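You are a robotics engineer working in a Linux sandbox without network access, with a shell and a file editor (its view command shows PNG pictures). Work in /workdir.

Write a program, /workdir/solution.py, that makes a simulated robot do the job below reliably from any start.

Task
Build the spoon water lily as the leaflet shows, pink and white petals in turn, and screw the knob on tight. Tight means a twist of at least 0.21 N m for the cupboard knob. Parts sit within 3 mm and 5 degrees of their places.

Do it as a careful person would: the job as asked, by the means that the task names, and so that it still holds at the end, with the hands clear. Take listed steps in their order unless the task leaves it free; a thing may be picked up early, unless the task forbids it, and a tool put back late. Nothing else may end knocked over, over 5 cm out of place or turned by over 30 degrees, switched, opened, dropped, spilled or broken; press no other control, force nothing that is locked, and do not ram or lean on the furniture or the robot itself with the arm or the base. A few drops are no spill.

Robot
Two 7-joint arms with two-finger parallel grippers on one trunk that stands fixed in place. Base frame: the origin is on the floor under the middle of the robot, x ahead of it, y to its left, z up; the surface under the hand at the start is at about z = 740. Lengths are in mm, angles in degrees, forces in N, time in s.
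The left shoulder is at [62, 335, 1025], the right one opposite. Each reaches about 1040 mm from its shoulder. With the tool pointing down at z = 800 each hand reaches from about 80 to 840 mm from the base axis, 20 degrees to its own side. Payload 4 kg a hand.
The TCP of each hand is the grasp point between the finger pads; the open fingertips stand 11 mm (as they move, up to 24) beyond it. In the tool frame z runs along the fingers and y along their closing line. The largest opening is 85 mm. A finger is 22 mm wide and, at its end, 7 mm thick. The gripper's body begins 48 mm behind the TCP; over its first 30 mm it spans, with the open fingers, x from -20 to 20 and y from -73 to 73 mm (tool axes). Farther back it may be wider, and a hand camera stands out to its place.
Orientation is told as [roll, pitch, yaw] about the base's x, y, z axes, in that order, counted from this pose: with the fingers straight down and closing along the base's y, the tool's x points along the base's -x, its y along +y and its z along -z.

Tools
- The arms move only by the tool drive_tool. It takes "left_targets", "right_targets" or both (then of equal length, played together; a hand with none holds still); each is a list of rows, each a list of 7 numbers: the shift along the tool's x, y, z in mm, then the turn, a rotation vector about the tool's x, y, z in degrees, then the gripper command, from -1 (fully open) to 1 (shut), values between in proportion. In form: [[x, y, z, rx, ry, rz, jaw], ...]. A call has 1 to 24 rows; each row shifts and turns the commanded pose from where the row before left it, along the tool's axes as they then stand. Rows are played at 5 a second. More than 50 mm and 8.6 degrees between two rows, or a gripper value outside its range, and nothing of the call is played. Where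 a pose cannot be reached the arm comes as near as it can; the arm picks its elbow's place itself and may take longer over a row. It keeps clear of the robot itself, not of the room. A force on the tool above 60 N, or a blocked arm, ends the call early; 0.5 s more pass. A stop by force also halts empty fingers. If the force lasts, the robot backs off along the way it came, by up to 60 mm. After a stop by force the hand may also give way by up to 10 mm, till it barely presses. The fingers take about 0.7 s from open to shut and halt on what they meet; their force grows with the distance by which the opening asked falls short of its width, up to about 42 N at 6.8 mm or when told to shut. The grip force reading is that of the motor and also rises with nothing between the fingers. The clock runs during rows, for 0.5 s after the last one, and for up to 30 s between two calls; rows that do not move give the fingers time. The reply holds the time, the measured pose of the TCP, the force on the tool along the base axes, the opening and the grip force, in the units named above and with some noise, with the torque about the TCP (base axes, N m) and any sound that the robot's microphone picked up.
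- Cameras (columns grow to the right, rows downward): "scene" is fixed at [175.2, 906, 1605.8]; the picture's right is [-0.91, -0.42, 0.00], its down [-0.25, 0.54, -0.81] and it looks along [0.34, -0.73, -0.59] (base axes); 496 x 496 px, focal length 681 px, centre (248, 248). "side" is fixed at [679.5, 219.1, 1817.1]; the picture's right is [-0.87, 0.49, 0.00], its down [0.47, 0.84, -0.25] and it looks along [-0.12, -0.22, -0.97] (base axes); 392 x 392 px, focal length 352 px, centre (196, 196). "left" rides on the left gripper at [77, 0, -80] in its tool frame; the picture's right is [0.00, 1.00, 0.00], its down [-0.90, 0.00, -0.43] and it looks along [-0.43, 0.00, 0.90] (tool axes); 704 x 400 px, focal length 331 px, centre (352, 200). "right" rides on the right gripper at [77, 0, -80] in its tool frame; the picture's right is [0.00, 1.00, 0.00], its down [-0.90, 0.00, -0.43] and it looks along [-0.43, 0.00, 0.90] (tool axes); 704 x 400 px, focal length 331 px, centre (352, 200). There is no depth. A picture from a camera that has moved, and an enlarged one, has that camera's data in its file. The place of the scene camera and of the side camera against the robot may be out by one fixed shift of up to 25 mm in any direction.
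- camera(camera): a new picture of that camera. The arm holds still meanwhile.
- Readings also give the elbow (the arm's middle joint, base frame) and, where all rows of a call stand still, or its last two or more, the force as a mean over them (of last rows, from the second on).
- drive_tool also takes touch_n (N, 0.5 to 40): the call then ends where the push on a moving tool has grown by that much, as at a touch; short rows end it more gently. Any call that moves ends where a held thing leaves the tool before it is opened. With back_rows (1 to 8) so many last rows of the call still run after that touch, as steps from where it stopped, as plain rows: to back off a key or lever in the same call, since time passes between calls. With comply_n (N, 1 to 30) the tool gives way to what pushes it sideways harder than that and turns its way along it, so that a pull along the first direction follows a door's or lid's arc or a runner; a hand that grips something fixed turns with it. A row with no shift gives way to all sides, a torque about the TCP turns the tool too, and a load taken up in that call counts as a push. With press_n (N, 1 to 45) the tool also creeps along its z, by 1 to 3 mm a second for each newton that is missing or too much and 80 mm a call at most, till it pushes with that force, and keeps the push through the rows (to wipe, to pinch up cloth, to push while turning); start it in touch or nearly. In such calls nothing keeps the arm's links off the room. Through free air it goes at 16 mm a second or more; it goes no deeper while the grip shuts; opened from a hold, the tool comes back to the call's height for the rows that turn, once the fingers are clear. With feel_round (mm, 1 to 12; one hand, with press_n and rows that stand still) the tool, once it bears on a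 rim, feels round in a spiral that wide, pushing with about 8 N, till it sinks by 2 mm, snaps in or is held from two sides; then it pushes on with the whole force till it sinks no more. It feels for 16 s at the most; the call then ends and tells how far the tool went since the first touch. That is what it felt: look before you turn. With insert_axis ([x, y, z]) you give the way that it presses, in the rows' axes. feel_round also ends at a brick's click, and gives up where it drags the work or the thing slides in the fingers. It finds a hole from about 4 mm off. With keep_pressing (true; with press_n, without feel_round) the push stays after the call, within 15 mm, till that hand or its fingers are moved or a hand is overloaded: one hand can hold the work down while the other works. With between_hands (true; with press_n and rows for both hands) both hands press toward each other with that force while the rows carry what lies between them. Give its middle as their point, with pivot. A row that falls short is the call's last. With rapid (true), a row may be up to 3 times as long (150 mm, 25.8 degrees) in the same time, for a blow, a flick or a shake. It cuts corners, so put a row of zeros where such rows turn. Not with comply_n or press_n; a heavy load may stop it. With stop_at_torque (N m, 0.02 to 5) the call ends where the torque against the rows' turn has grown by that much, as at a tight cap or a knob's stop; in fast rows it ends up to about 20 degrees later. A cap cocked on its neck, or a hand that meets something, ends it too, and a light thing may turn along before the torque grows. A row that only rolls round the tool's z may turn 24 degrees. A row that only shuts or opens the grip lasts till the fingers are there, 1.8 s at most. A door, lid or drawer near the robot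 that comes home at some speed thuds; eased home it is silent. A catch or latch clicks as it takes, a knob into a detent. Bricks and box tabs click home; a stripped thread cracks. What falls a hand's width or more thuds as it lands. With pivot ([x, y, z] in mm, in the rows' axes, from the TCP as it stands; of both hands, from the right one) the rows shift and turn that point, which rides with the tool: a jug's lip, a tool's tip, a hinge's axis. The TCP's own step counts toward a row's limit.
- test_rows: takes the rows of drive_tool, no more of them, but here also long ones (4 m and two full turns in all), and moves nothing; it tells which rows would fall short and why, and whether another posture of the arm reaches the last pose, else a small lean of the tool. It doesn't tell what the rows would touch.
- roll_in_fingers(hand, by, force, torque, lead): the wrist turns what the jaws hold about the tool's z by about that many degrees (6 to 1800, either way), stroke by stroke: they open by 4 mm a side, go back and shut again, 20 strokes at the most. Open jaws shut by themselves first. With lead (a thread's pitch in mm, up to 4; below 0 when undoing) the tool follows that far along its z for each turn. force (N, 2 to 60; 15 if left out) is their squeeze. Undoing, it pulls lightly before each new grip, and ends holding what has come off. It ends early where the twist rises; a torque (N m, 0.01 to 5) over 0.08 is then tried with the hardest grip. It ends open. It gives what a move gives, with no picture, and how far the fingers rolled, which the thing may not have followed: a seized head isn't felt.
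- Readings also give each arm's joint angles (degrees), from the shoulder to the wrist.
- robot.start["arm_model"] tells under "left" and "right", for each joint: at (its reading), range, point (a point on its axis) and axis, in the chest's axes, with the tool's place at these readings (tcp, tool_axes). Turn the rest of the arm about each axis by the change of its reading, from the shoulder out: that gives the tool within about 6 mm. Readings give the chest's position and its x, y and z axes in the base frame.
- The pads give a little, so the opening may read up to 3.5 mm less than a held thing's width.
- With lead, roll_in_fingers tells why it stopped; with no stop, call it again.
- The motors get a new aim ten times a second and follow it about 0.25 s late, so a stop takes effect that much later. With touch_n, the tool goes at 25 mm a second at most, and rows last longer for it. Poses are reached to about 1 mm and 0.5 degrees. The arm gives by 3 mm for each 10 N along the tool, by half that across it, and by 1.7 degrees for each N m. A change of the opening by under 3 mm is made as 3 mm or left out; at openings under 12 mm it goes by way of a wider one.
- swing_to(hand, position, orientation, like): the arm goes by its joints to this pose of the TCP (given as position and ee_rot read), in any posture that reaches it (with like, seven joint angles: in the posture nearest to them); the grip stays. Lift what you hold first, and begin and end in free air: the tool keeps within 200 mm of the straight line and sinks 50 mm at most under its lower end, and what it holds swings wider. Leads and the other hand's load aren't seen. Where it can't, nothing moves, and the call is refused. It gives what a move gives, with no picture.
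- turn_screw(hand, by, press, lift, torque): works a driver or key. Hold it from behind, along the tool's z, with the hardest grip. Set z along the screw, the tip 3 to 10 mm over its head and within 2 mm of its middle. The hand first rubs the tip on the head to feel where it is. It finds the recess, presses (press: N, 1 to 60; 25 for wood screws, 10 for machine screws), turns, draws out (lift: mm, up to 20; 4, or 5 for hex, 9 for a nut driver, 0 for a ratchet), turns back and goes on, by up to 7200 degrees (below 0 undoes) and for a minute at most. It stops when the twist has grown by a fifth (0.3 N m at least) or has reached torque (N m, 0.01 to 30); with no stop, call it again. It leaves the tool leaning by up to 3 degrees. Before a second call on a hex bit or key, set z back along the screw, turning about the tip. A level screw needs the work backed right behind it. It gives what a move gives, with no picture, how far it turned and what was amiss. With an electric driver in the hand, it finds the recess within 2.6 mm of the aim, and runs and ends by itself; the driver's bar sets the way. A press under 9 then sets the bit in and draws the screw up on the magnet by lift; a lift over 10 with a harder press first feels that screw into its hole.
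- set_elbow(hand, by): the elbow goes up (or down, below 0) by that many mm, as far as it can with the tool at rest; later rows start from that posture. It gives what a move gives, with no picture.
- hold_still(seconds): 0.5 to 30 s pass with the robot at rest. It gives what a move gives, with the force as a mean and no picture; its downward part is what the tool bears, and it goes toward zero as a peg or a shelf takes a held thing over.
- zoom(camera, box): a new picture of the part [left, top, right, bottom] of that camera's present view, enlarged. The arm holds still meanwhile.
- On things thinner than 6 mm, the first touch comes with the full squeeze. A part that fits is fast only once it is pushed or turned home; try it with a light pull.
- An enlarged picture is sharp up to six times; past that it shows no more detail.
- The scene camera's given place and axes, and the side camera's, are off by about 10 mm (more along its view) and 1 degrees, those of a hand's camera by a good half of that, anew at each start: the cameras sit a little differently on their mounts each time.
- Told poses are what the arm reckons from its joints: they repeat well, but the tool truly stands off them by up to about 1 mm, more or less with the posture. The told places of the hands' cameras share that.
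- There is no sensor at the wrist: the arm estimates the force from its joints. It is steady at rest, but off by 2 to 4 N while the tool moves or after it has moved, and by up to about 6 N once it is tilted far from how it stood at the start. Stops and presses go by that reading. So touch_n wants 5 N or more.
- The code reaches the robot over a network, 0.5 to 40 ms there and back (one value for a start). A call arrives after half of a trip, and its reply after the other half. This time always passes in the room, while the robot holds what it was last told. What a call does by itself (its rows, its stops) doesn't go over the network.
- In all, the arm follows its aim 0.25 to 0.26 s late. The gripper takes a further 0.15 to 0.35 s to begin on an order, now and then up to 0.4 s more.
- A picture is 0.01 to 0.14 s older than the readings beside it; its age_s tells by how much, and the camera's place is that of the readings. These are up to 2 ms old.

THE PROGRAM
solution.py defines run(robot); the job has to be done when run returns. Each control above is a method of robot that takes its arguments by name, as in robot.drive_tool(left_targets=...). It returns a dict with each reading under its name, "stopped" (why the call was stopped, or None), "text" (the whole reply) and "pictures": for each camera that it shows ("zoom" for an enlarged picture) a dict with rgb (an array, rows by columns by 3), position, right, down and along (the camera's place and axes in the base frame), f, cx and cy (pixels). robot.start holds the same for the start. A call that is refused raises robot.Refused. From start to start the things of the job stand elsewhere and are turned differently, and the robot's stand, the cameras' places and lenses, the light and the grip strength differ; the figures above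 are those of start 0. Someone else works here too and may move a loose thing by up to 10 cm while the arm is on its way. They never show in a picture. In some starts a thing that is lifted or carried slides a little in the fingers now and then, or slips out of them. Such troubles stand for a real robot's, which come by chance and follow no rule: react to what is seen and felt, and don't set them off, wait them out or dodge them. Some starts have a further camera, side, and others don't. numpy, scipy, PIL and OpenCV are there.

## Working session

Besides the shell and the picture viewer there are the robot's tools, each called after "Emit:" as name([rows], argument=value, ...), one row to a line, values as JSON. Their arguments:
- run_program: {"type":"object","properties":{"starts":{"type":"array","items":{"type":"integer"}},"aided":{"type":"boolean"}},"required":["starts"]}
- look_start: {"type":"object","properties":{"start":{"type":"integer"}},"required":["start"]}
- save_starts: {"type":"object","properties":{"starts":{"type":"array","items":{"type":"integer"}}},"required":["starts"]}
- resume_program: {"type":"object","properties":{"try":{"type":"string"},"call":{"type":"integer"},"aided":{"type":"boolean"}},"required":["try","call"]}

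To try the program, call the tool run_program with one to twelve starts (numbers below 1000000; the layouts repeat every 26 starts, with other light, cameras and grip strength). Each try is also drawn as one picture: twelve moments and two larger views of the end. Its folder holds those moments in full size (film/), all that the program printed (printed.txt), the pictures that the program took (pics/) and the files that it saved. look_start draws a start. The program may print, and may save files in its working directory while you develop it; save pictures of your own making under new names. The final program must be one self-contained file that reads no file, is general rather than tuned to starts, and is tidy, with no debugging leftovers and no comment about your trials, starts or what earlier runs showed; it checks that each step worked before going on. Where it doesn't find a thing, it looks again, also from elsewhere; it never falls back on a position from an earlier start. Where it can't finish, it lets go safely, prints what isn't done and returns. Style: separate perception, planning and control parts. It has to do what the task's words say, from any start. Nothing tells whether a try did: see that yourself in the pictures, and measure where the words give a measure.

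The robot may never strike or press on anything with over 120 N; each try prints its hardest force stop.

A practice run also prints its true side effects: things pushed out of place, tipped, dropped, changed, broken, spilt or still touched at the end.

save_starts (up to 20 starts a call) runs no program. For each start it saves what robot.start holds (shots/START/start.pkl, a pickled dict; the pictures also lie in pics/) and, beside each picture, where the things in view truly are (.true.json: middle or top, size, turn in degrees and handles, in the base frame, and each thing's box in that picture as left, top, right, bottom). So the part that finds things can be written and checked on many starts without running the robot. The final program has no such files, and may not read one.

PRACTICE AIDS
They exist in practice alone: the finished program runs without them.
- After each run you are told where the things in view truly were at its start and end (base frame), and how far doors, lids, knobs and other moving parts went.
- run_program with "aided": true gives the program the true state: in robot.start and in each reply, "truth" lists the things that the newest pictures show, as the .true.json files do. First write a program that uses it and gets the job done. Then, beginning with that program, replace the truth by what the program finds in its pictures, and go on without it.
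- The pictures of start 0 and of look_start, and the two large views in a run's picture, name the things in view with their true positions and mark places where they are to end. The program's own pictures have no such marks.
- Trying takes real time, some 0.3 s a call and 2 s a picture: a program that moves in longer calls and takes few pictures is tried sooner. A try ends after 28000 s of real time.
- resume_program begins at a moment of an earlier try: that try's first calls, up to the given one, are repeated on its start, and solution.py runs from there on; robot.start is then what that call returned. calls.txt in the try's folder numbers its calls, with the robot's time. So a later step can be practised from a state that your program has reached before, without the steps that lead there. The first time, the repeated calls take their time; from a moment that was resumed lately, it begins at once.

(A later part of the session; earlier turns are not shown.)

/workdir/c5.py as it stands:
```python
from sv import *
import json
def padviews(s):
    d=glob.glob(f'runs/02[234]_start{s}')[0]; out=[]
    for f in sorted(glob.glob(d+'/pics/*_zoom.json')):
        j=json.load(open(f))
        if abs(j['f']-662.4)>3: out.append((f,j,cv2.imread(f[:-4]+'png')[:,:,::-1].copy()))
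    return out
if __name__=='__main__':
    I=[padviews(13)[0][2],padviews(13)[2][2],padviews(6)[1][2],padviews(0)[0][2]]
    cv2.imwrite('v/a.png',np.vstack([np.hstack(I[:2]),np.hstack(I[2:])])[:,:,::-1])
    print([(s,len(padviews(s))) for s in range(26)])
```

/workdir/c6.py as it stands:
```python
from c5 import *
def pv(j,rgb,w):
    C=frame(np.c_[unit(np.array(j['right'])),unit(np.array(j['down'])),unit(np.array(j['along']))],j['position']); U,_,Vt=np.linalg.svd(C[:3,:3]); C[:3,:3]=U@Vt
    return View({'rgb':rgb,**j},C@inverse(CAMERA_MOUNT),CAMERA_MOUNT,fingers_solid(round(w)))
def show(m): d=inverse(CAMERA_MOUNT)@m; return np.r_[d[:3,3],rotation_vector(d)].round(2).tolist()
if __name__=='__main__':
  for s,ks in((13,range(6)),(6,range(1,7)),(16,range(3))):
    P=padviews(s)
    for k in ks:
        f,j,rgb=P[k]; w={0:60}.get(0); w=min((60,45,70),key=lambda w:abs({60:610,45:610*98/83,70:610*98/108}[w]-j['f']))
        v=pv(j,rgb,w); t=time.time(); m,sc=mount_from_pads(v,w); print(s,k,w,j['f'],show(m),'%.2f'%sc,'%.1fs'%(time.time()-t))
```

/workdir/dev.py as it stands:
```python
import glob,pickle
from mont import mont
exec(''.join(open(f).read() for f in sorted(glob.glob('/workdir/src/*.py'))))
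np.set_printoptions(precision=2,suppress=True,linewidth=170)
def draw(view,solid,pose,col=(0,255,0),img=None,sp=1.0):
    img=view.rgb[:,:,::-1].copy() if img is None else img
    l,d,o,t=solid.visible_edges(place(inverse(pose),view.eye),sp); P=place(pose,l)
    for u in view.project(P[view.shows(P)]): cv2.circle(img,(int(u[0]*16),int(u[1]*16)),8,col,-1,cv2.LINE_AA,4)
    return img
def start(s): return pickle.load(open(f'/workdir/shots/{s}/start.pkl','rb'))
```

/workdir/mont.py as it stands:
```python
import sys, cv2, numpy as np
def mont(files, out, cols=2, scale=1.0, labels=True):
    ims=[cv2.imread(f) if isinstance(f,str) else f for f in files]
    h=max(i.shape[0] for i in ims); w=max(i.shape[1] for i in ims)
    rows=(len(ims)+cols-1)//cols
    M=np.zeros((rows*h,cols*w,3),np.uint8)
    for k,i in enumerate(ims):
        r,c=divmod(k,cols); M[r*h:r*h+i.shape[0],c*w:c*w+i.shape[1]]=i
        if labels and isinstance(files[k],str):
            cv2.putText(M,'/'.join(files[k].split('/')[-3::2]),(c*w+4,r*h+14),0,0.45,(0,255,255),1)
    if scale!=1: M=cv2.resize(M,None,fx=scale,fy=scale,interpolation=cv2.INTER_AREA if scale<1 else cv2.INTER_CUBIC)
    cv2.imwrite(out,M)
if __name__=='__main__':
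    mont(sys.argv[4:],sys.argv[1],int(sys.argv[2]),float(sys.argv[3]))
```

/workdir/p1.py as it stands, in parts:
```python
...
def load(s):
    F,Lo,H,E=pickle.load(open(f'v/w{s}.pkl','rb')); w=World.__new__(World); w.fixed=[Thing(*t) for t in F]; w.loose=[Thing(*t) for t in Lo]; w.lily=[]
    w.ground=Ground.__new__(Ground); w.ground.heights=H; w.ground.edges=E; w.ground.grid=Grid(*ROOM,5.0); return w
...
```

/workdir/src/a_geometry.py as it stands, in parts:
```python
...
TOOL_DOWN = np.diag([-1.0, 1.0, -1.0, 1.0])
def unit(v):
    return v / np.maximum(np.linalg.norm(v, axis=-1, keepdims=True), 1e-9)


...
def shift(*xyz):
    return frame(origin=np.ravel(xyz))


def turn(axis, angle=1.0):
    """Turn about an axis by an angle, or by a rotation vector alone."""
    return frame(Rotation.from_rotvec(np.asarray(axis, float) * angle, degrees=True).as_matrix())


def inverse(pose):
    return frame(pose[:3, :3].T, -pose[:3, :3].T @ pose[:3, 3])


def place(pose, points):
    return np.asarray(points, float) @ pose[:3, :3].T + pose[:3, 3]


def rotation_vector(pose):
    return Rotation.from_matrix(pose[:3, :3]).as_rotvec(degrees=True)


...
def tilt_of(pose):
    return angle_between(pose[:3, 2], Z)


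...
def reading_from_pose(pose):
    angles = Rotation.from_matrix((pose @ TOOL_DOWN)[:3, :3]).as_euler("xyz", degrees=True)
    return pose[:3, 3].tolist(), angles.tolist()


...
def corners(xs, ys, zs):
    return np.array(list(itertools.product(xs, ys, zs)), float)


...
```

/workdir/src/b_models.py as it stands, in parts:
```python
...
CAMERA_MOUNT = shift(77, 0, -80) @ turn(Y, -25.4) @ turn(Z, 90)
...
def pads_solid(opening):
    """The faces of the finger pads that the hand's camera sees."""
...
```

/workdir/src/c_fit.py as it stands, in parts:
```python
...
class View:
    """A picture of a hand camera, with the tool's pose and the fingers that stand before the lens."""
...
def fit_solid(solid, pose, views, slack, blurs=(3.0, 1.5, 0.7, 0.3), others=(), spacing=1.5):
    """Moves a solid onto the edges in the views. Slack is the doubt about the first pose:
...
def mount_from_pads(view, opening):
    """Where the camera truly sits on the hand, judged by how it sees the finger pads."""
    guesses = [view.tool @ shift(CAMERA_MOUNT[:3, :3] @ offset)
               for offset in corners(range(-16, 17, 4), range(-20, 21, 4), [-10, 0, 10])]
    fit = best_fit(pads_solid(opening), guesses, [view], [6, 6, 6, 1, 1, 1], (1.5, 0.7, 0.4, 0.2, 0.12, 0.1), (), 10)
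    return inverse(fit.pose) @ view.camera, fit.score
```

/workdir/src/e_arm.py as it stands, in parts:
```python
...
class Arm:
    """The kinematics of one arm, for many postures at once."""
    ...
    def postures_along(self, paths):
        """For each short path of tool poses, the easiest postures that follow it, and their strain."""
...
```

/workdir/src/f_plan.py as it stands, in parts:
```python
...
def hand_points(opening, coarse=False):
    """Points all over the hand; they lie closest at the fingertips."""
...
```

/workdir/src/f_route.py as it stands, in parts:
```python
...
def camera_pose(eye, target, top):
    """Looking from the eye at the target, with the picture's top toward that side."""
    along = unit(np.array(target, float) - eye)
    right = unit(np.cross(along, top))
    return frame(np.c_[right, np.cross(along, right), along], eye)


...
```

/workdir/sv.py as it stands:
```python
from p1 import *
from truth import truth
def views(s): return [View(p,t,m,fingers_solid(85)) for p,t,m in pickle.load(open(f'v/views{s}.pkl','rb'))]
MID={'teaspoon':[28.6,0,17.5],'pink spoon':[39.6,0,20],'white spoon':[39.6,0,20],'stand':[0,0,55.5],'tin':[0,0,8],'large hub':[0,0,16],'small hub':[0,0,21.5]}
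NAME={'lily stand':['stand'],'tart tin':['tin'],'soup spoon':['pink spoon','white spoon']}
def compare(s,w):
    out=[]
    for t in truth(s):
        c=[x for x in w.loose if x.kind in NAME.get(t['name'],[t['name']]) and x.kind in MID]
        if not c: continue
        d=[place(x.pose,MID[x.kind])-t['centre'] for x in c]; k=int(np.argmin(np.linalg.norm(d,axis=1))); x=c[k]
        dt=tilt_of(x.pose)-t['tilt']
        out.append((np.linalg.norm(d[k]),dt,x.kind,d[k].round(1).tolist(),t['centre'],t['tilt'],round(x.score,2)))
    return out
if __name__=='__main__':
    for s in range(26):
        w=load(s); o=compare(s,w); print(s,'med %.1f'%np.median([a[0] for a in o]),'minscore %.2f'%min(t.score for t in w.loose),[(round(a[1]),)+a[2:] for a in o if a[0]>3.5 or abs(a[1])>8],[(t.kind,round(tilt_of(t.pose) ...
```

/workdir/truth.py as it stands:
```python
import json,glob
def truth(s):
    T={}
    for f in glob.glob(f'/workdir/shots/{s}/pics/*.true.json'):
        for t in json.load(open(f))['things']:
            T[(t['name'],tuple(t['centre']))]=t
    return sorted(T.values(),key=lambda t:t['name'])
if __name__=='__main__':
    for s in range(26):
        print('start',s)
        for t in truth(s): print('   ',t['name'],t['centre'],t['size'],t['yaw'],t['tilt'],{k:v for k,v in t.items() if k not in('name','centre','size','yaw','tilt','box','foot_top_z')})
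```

```bash
cd /workdir && cat > c7.py <<'E'
from c6 import *
I=[]
for s,k in((13,0),(6,1)):
    f,j,rgb=padviews(s)[k]; v=pv(j,rgb,60); S=pads_solid(60)
    G=[v.tool@shift(CAMERA_MOUNT[:3,:3]@o) for o in corners(range(-16,17,2),range(-20,21,2),[-15,-7,0,7,15])]
    R=[fit_solid(S,g,[v],[6,6,6,1,1,1],(.7,.4),(),3.0) for g in G]; R.sort(key=lambda f:-f.score)
    F=[fit_solid(S,r.pose,[v],[6,6,6,1,1,1],(.4,.2,.12,.1,.1),(),1.0) for r in R[:12]]; F.sort(key=lambda f:-f.score)
    for f in F[:4]: print(s,show(inverse(f.pose)@v.camera),'%.2f'%f.score)
    v.fingers=None; big=View({'rgb':cv2.resize(rgb,None,fx=2,fy=2,interpolation=cv2.INTER_CUBIC),'f':j['f']*2,'cx':j['cx']*2,'cy':j['cy']*2},v.tool,v.mount)
    I.append(draw(big,S,F[0].pose,sp=1.5)[220:,100:1300])
cv2.imwrite('v/a.png',np.vstack(I))
E
python c7.py
```

```text
13 [2.11, -0.7, 1.92, -0.32, -0.71, -0.58] 0.80
13 [2.06, -0.69, 1.84, -0.3, -0.7, -0.6] 0.80
13 [2.09, -0.59, 1.74, -0.24, -0.75, -0.65] 0.80
13 [2.04, -0.56, 1.66, -0.2, -0.73, -0.66] 0.79
6 [-1.69, -7.01, 8.09, -3.15, -0.34, -1.72] 0.69
6 [-2.06, -0.87, 4.55, -0.52, 0.77, -1.34] 0.56
6 [-7.72, 0.59, 14.03, -0.44, 1.52, -2.61] 0.56
6 [-7.66, 0.68, 14.03, -0.37, 1.49, -2.6] 0.55
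```

View /workdir/v/a.png

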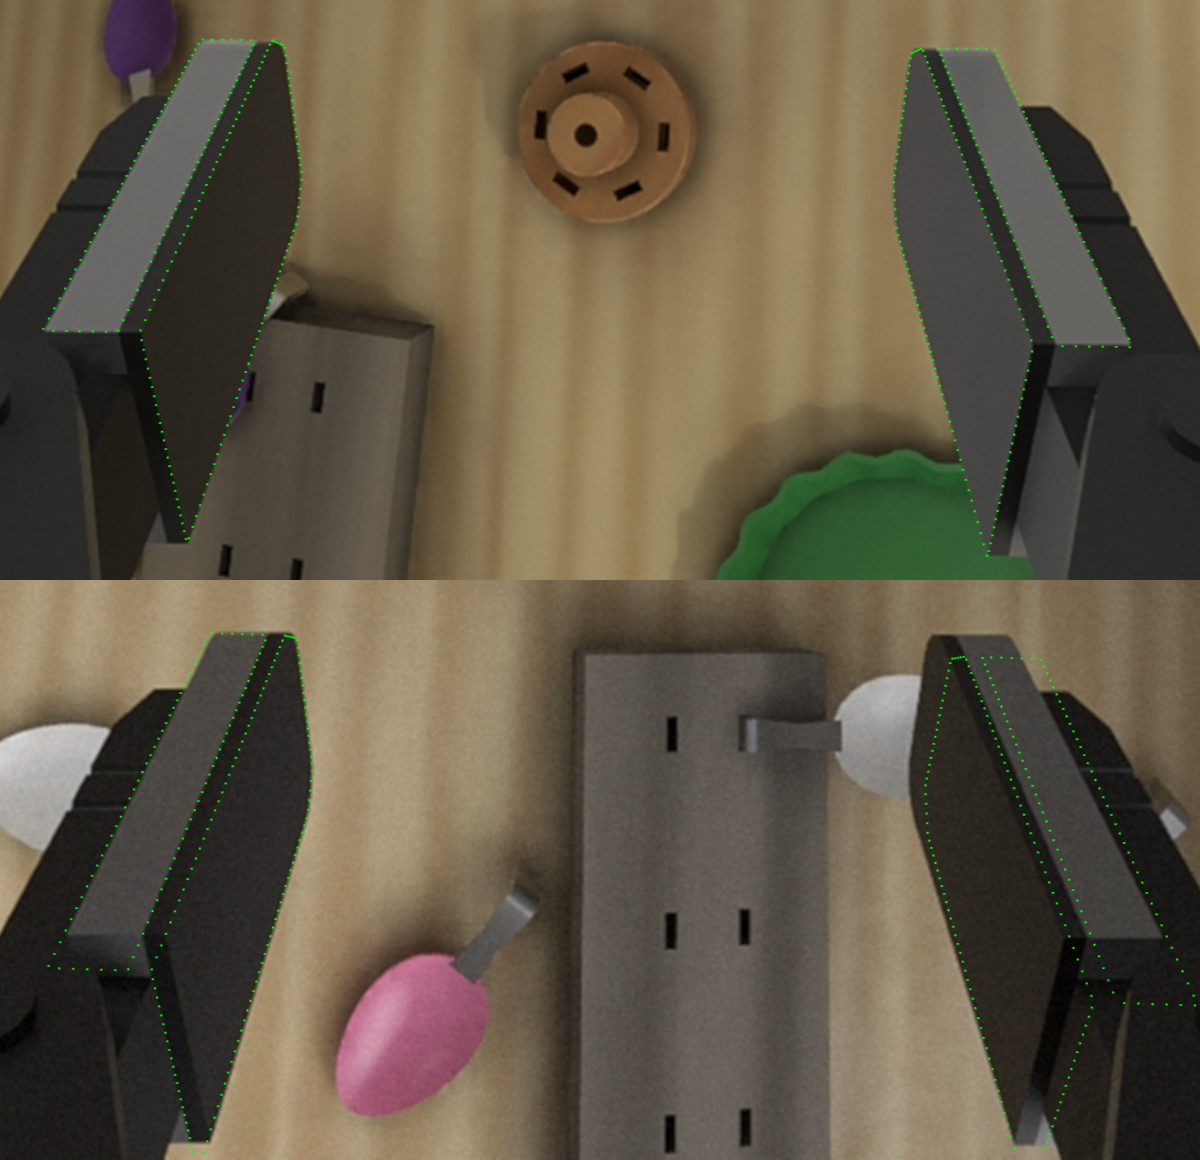

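```bash
cd /workdir && cat > c7.py <<'E'
from c6 import *
for s,k,w0 in((13,0,60),(13,2,70),(6,1,60),(6,3,70),(0,0,60),(22,0,60),(19,0,60)):
    f,j,rgb=padviews(s)[k]; v=pv(j,rgb,60); o=[]
    for w in np.arange(w0-4,w0+2.1,1):
        m,sc=mount_from_pads(v,w); o.append((round(sc,2),w,show(m)))
    print(s,k,[a[0] for a in o],max(o))
E
python c7.py; python - <<'E'
import pickle
print([(s,pickle.load(open(f'/workdir/shots/{s}/start.pkl','rb'))['left_width'],pickle.load(open(f'/workdir/shots/{s}/start.pkl','rb'))['right_width']) for s in range(26)])
E
```

```text
13 0 [0.6, 0.69, 0.71, 0.81, 0.79, 0.54, 0.57] (0.81, np.float64(59.0), [2.44, 0.32, 3.28, 0.13, -0.85, -0.39])
13 2 [0.75, 0.79, 0.81, 0.83, 0.78, 0.79, 0.79] (0.83, np.float64(69.0), [1.47, 0.15, 3.19, 0.1, -0.43, -0.68])
6 1 [0.58, 0.62, 0.7, 0.77, 0.6, 0.56, 0.6] (0.77, np.float64(59.0), [-1.41, -0.22, 3.86, 0.2, 0.39, -0.17])
6 3 [0.71, 0.76, 0.79, 0.77, 0.78, 0.78, 0.77] (0.79, np.float64(68.0), [-0.92, -1.14, 5.84, -0.28, 0.14, -0.21])
0 0 [0.74, 0.78, 0.78, 0.8, 0.8, 0.8, 0.81] (0.81, np.float64(62.0), [-4.04, -4.8, -5.07, -0.54, 0.5, -0.33])
22 0 [0.67, 0.83, 0.83, 0.82, 0.83, 0.81, 0.76] (0.83, np.float64(60.0), [-3.76, -2.02, 4.62, 0.75, -0.15, -0.1])
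19 0 [0.65, 0.83, 0.73, 0.82, 0.83, 0.82, 0.79] (0.83, np.float64(60.0), [3.11, 1.91, -3.99, -0.2, 0.42, -0.5])
[(0, 85.2, 85.2), (1, 85.2, 85.2), (2, 85.3, 85.3), (3, 85.1, 85.1), (4, 85.3, 85.3), (5, 85.1, 85.1), (6, 85.2, 85.2), (7, 85.3, 85.3), (8, 85.3, 85.3), (9, 85.2, 85.2), (10, 85.2, 85.2), (11, 85.1, 85.1), (12, 85.3, 85.3), (13, 85.1, 85.1), (14, 85.1, 85.1), (15, 85.1, 85.1), (16, 85.2, 85.2), (17, 85.2, 85.2), (18, 85.3, 85.3), (19, 85.2, 85.2), (20, 85.2, 85.2), (21, 85.2, 85.2), (22, 85.3, 85.3), (23, 85.1, 85.1), (24, 85.3, 85.3), (25, 85.2, 85.2)]
```

```bash
cd /workdir
cat > c8.py <<'E'
from dev import *
from scipy.optimize import least_squares
rng=np.random.default_rng(0)
def orbit_pose(point,yaw,lean,distance,aside,up):
    T=turn(Z,yaw)@turn([*lean,0])@TOOL_DOWN
    seen=place(CAMERA_MOUNT@turn(Y,aside)@turn(X,up),distance*Z)
    return shift(point-place(T,seen))@T
def solve(marks):
    def res(x):
        m=CAMERA_MOUNT@shift(x[:3])@turn(x[3:6]); r=[]
        for tool,p in marks:
            d=place(inverse(tool@m),x[6:])-p; u=unit(p); r.append((d-0.8*u*(d@u))/0.2)
        return np.r_[np.concatenate(r),x[:6]/[4,4,8,.6,.6,.6]]
    x=least_squares(res,np.r_[np.zeros(6),place(marks[0][0]@CAMERA_MOUNT,marks[0][1])]).x
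    return CAMERA_MOUNT@shift(x[:3])@turn(x[3:6])
def test(O,n=40):
    P=np.array([500,-250,752.]); E=[]; T=[orbit_pose(P,*o) for o in O]
    for i in range(n):
        m=CAMERA_MOUNT@shift(rng.normal(size=3)*[4,4,8])@turn(rng.normal(size=3)*.5); sc=1+rng.normal()*.003; M=[]
        for t in T:
            p=place(inverse(t@shift(rng.normal(size=3)*.12)@turn(rng.normal(size=3)*.03)@m),P); M.append((t,p*sc+rng.normal(size=3)*.07+unit(p)*rng.normal()*.7))
        d=solve(M)@inverse(m); E.append(np.r_[place(d,[0,0,25])-[0,0,25],place(d,[0,0,120])-[0,0,120],rotation_vector(d)])
    print(np.sqrt(np.mean(np.square(E),0)),'low',[round(place(t,hand_points(85,True))[:,2].min()-740) for t in T])
    return T
A=[(0,(0,0),250,0,5),(-60,(0,0),270,25,15),(-120,(20,0),250,0,0),(60,(0,0),270,-25,15),(0,(0,0),420,0,10),(0,(0,25),250,0,5),(0,(0,-25),250,0,5)]
B=[(0,(0,0),250,0,5),(-80,(0,0),290,30,15),(80,(0,0),290,-30,15),(0,(0,0),420,0,10),(0,(28,0),270,0,5),(0,(-28,0),270,0,5)]
C=[(0,(0,0),250,0,5),(-45,(28,0),280,25,12),(-90,(0,0),400,0,10),(45,(-28,0),280,-25,12),(90,(0,0),250,0,0)]
D=[(0,(0,0),250,0,5),(-45,(30,0),300,30,12),(-90,(0,-20),250,0,0),(0,(0,0),430,0,10),(45,(-30,0),300,-30,12),(90,(0,20),250,0,0)]
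E_=[(0,(0,0),250,0,5),(-45,(30,0),300,-30,12),(-90,(0,-20),250,0,0),(0,(0,0),430,0,10),(45,(-30,0),300,30,12),(90,(0,20),250,0,0)]
for O in(A,B,C,D,E_): T=test(O)
E
python c8.py
```

```text
[0.22 0.2  0.51 0.14 0.12 0.51 0.07 0.07 0.09] low [155, 164, 122, 164, 326, 141, 133]
[0.22 0.42 0.96 0.13 0.32 0.96 0.07 0.09 0.15] low [155, 172, 172, 326, 132, 132]
[0.42 0.39 1.73 0.32 0.21 1.73 0.11 0.1  0.08] low [155, 74, 307, 74, 147]
[0.37 0.19 1.13 0.27 0.11 1.13 0.08 0.08 0.08] low [155, 57, 125, 335, 57, 145]
[0.35 0.24 0.31 0.28 0.14 0.31 0.07 0.07 0.08] low [155, 204, 125, 335, 204, 145]
```

```bash
cd /workdir && cat > c9.py <<'E'
exec(open('c8.py').read().split('A=[')[0])
def orbit_pose(point,yaw,lean,distance,aside,up,side=-1):
    T=turn([lean[0]*side,lean[1],0])@turn(Z,180+side*yaw)@TOOL_DOWN
    seen=place(CAMERA_MOUNT@turn(Y,side*aside)@turn(X,up),distance*Z)
    return shift(point-place(T,seen))@T
F=[(90,(0,0),240,0,5),(80,(0,-25),260,28,10),(0,(0,0),420,0,10),(0,(25,0),260,-28,10),(0,(0,15),255,0,0),(-75,(0,0),240,0,5)]
G=[(90,(0,0),240,0,5),(80,(0,-25),260,-28,10),(0,(0,0),420,0,10),(0,(25,0),260,28,10),(0,(0,15),255,0,0),(-75,(0,0),240,0,5)]
H=[(90,(0,0),240,0,5),(80,(0,-25),260,28,10),(0,(0,0),420,0,10),(0,(25,0),260,28,10),(0,(0,15),255,0,0),(-75,(0,0),240,0,5)]
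I=[(90,(0,0),240,0,5),(80,(0,-25),260,-28,10),(0,(0,0),420,0,10),(0,(25,0),260,-28,10),(0,(0,15),255,0,0),(-75,(0,0),240,0,5)]
st=start(0)
for O in(F,G,H,I):
    T=test(O); print('  eye',[(place(t@CAMERA_MOUNT,[0,0,0])-[500,-250,752]).round().tolist() for t in T])
    for name,side in(('right',-1),('left',1)):
        a=Arm(st,name); print('  ',name,[a.postures_along([[orbit_pose(np.array([x,side*y,752.]),*o,side)] for o in O])[1].round(1).tolist() for x,y in((400,300),(600,150))])
E
python c9.py
```

```text
[0.32 0.18 1.37 0.27 0.11 1.37 0.07 0.07 0.07] low [146, 59, 326, 60, 135, 146]
  eye [[0.0, -84.0, 225.0], [-193.0, -76.0, 157.0], [112.0, -0.0, 405.0], [56.0, 203.0, 152.0], [165.0, 0.0, 194.0], [22.0, 81.0, 225.0]]
   right [[0.0, inf, 0.0, 0.0, 0.0, 0.0], [0.0, 0.7, 0.0, 0.2, inf, 0.0]]
   left [[0.0, inf, 0.0, 0.0, 0.0, 0.0], [0.0, 0.7, 0.0, 0.2, inf, 0.0]]
[0.29 0.19 0.27 0.24 0.1  0.27 0.07 0.06 0.06] low [146, 159, 326, 162, 135, 146]
  eye [[0.0, -84.0, 225.0], [22.0, -34.0, 257.0], [112.0, -0.0, 405.0], [56.0, -14.0, 253.0], [165.0, 0.0, 194.0], [22.0, 81.0, 225.0]]
   right [[0.0, 0.4, 0.0, 0.0, 0.0, 0.0], [0.0, 0.0, 0.0, 0.0, inf, 0.0]]
   left [[0.0, 0.4, 0.0, 0.0, 0.0, 0.0], [0.0, 0.0, 0.0, 0.0, inf, 0.0]]
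[0.29 0.19 0.51 0.21 0.11 0.51 0.07 0.07 0.09] low [146, 59, 326, 162, 135, 146]
  eye [[0.0, -84.0, 225.0], [-193.0, -76.0, 157.0], [112.0, -0.0, 405.0], [56.0, -14.0, 253.0], [165.0, 0.0, 194.0], [22.0, 81.0, 225.0]]
   right [[0.0, inf, 0.0, 0.0, 0.0, 0.0], [0.0, 0.7, 0.0, 0.0, inf, 0.0]]
   left [[0.0, inf, 0.0, 0.0, 0.0, 0.0], [0.0, 0.7, 0.0, 0.0, inf, 0.0]]
[0.28 0.17 0.51 0.18 0.1  0.51 0.06 0.08 0.08] low [146, 159, 326, 60, 135, 146]
  eye [[0.0, -84.0, 225.0], [22.0, -34.0, 257.0], [112.0, -0.0, 405.0], [56.0, 203.0, 152.0], [165.0, 0.0, 194.0], [22.0, 81.0, 225.0]]
   right [[0.0, 0.4, 0.0, 0.0, 0.0, 0.0], [0.0, 0.0, 0.0, 0.2, inf, 0.0]]
   left [[0.0, 0.4, 0.0, 0.0, 0.0, 0.0], [0.0, 0.0, 0.0, 0.2, inf, 0.0]]
```

```bash
cd /workdir && cat > c9.py <<'E'
exec(open('c8.py').read().split('A=[')[0])
def orbit_pose(point,yaw,h,aside,up,side=-1):
    return shift(point+h*Z)@turn(Z,90+side*yaw)@turn(X,180-up)@turn(Y,side*aside)@inverse(CAMERA_MOUNT)
def cp(eye,top): return camera_pose(eye,eye-Z,top)
print(reading_from_pose(orbit_pose(np.zeros(3),0,250,0,15)),reading_from_pose(orbit_pose(np.zeros(3),90,250,0,15)))
F=[(90,240,0,0),(80,240,-28,12),(0,420,0,15),(0,240,28,12),(0,240,-28,12),(-75,240,0,15)]
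G=[(90,240,0,0),(80,240,28,12),(0,420,0,15),(0,240,28,12),(0,240,-28,12),(-75,240,0,15)]
H=[(90,240,0,0),(90,420,0,15),(70,240,28,12),(0,240,-28,12),(-75,240,0,15)]
st=start(0)
for f in(1,-1):
 for O in(F,G,H):
    O=[(o[0]*f if f>0 else o[0]-180,)+o[1:] for o in O]
    T=test(O); print('  yaws',[round(reading_from_pose(t)[1][2]) for t in T],'lean',[round(180-tilt_of(t)) for t in T], 'miny',[round(place(t,hand_points(85,True))[:,1].min()+250) for t in T],'maxx',[round(place(t,hand_points(85,True))[:,0].max()-500) for t in T])
    for name,side in(('right',-1),('left',1)):
        a=Arm(st,name); print('  ',name,[a.postures_along([[orbit_pose(np.array([x,side*y,752.]),*o,side)] for o in O])[1].round(1).tolist() for x,y in((400,300),(600,150))])
E
python c9.py
```

```text
([61.29347163258593, -2.1435182187181305e-14, 157.41430815063603], [3.3477511293489904e-15, 10.39999999999999, -2.4406605188473236e-14]) ([-7.825297494040147e-15, -61.29347163258593, 157.41430815063603], [0.0, 10.39999999999999, -90.0])
[0.18 0.19 0.19 0.1  0.1  0.19 0.07 0.07 0.06] low [132, 134, 327, 134, 134, 147]
  yaws [-90, -68, 0, -12, 12, 75] lean [25, 30, 10, 30, 30, 10] miny [-233, -208, -76, -106, -145, -26] maxx [76, 117, 182, 197, 197, 94]
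   right [[0.0, 0.8, 1.0, 0.0, 0.0, 0.0], [0.0, 0.0, inf, inf, 1.5, 0.0]]
   left [[0.0, 0.8, 1.0, 0.0, 0.0, 0.0], [0.0, 0.0, inf, inf, 1.5, 0.0]]
[0.15 0.18 0.22 0.1  0.1  0.22 0.07 0.06 0.06] low [132, 134, 327, 134, 134, 147]
  yaws [-90, -92, 0, -12, 12, 75] lean [25, 30, 10, 30, 30, 10] miny [-233, -181, -76, -106, -145, -26] maxx [76, 168, 182, 197, 197, 94]
   right [[0.0, 0.0, 1.0, 0.0, 0.0, 0.0], [0.0, 0.0, inf, inf, 1.5, 0.0]]
   left [[0.0, 0.0, 1.0, 0.0, 0.0, 0.0], [0.0, 0.0, inf, inf, 1.5, 0.0]]
[0.22 0.21 0.29 0.14 0.12 0.29 0.07 0.07 0.08] low [132, 327, 134, 134, 147]
  yaws [-90, -90, -82, 12, 75] lean [25, 10, 30, 30, 10] miny [-233, -182, -159, -145, -26] maxx [76, 76, 186, 197, 94]
   right [[0.0, 0.0, 0.0, 0.0, 0.0], [0.0, 0.0, 0.3, 1.5, 0.0]]
   left [[0.0, 0.0, 0.0, 0.0, 0.0], [0.0, 0.0, 0.3, 1.5, 0.0]]
[0.19 0.22 0.18 0.11 0.11 0.18 0.08 0.08 0.06] low [132, 134, 327, 134, 134, 147]
  yaws [90, 112, 180, 168, -168, -105] lean [25, 30, 10, 30, 30, 10] miny [-15, -22, -76, -145, -106, -176] maxx [76, 122, 22, 22, 22, 59]
   right [[0.0, 0.0, 0.0, inf, 0.8, 0.0], [0.0, 0.6, 0.0, 0.0, 0.0, 0.0]]
   left [[0.0, 0.0, 0.0, inf, 0.8, 0.0], [0.0, 0.6, 0.0, 0.0, 0.0, 0.0]]
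[0.19 0.18 0.2  0.1  0.1  0.2  0.07 0.07 0.06] low [132, 134, 327, 134, 134, 147]
  yaws [90, 88, 180, 168, -168, -105] lean [25, 30, 10, 30, 30, 10] miny [-15, -23, -76, -145, -106, -176] maxx [76, 93, 22, 22, 22, 59]
   right [[0.0, 1.0, 0.0, inf, 0.8, 0.0], [0.0, 0.0, 0.0, 0.0, 0.0, 0.0]]
   left [[0.0, 1.0, 0.0, inf, 0.8, 0.0], [0.0, 0.0, 0.0, 0.0, 0.0, 0.0]]
[0.2  0.2  0.32 0.11 0.12 0.32 0.07 0.07 0.06] low [132, 327, 134, 134, 147]
  yaws [90, 90, 98, -168, -105] lean [25, 10, 30, 30, 10] miny [-15, -22, -28, -106, -176] maxx [76, 76, 81, 22, 59]
   right [[0.0, 0.0, 1.1, 0.8, 0.0], [0.0, 0.7, 0.0, 0.0, 0.0]]
   left [[0.0, 0.0, 1.1, 0.8, 0.0], [0.0, 0.7, 0.0, 0.0, 0.0]]
```

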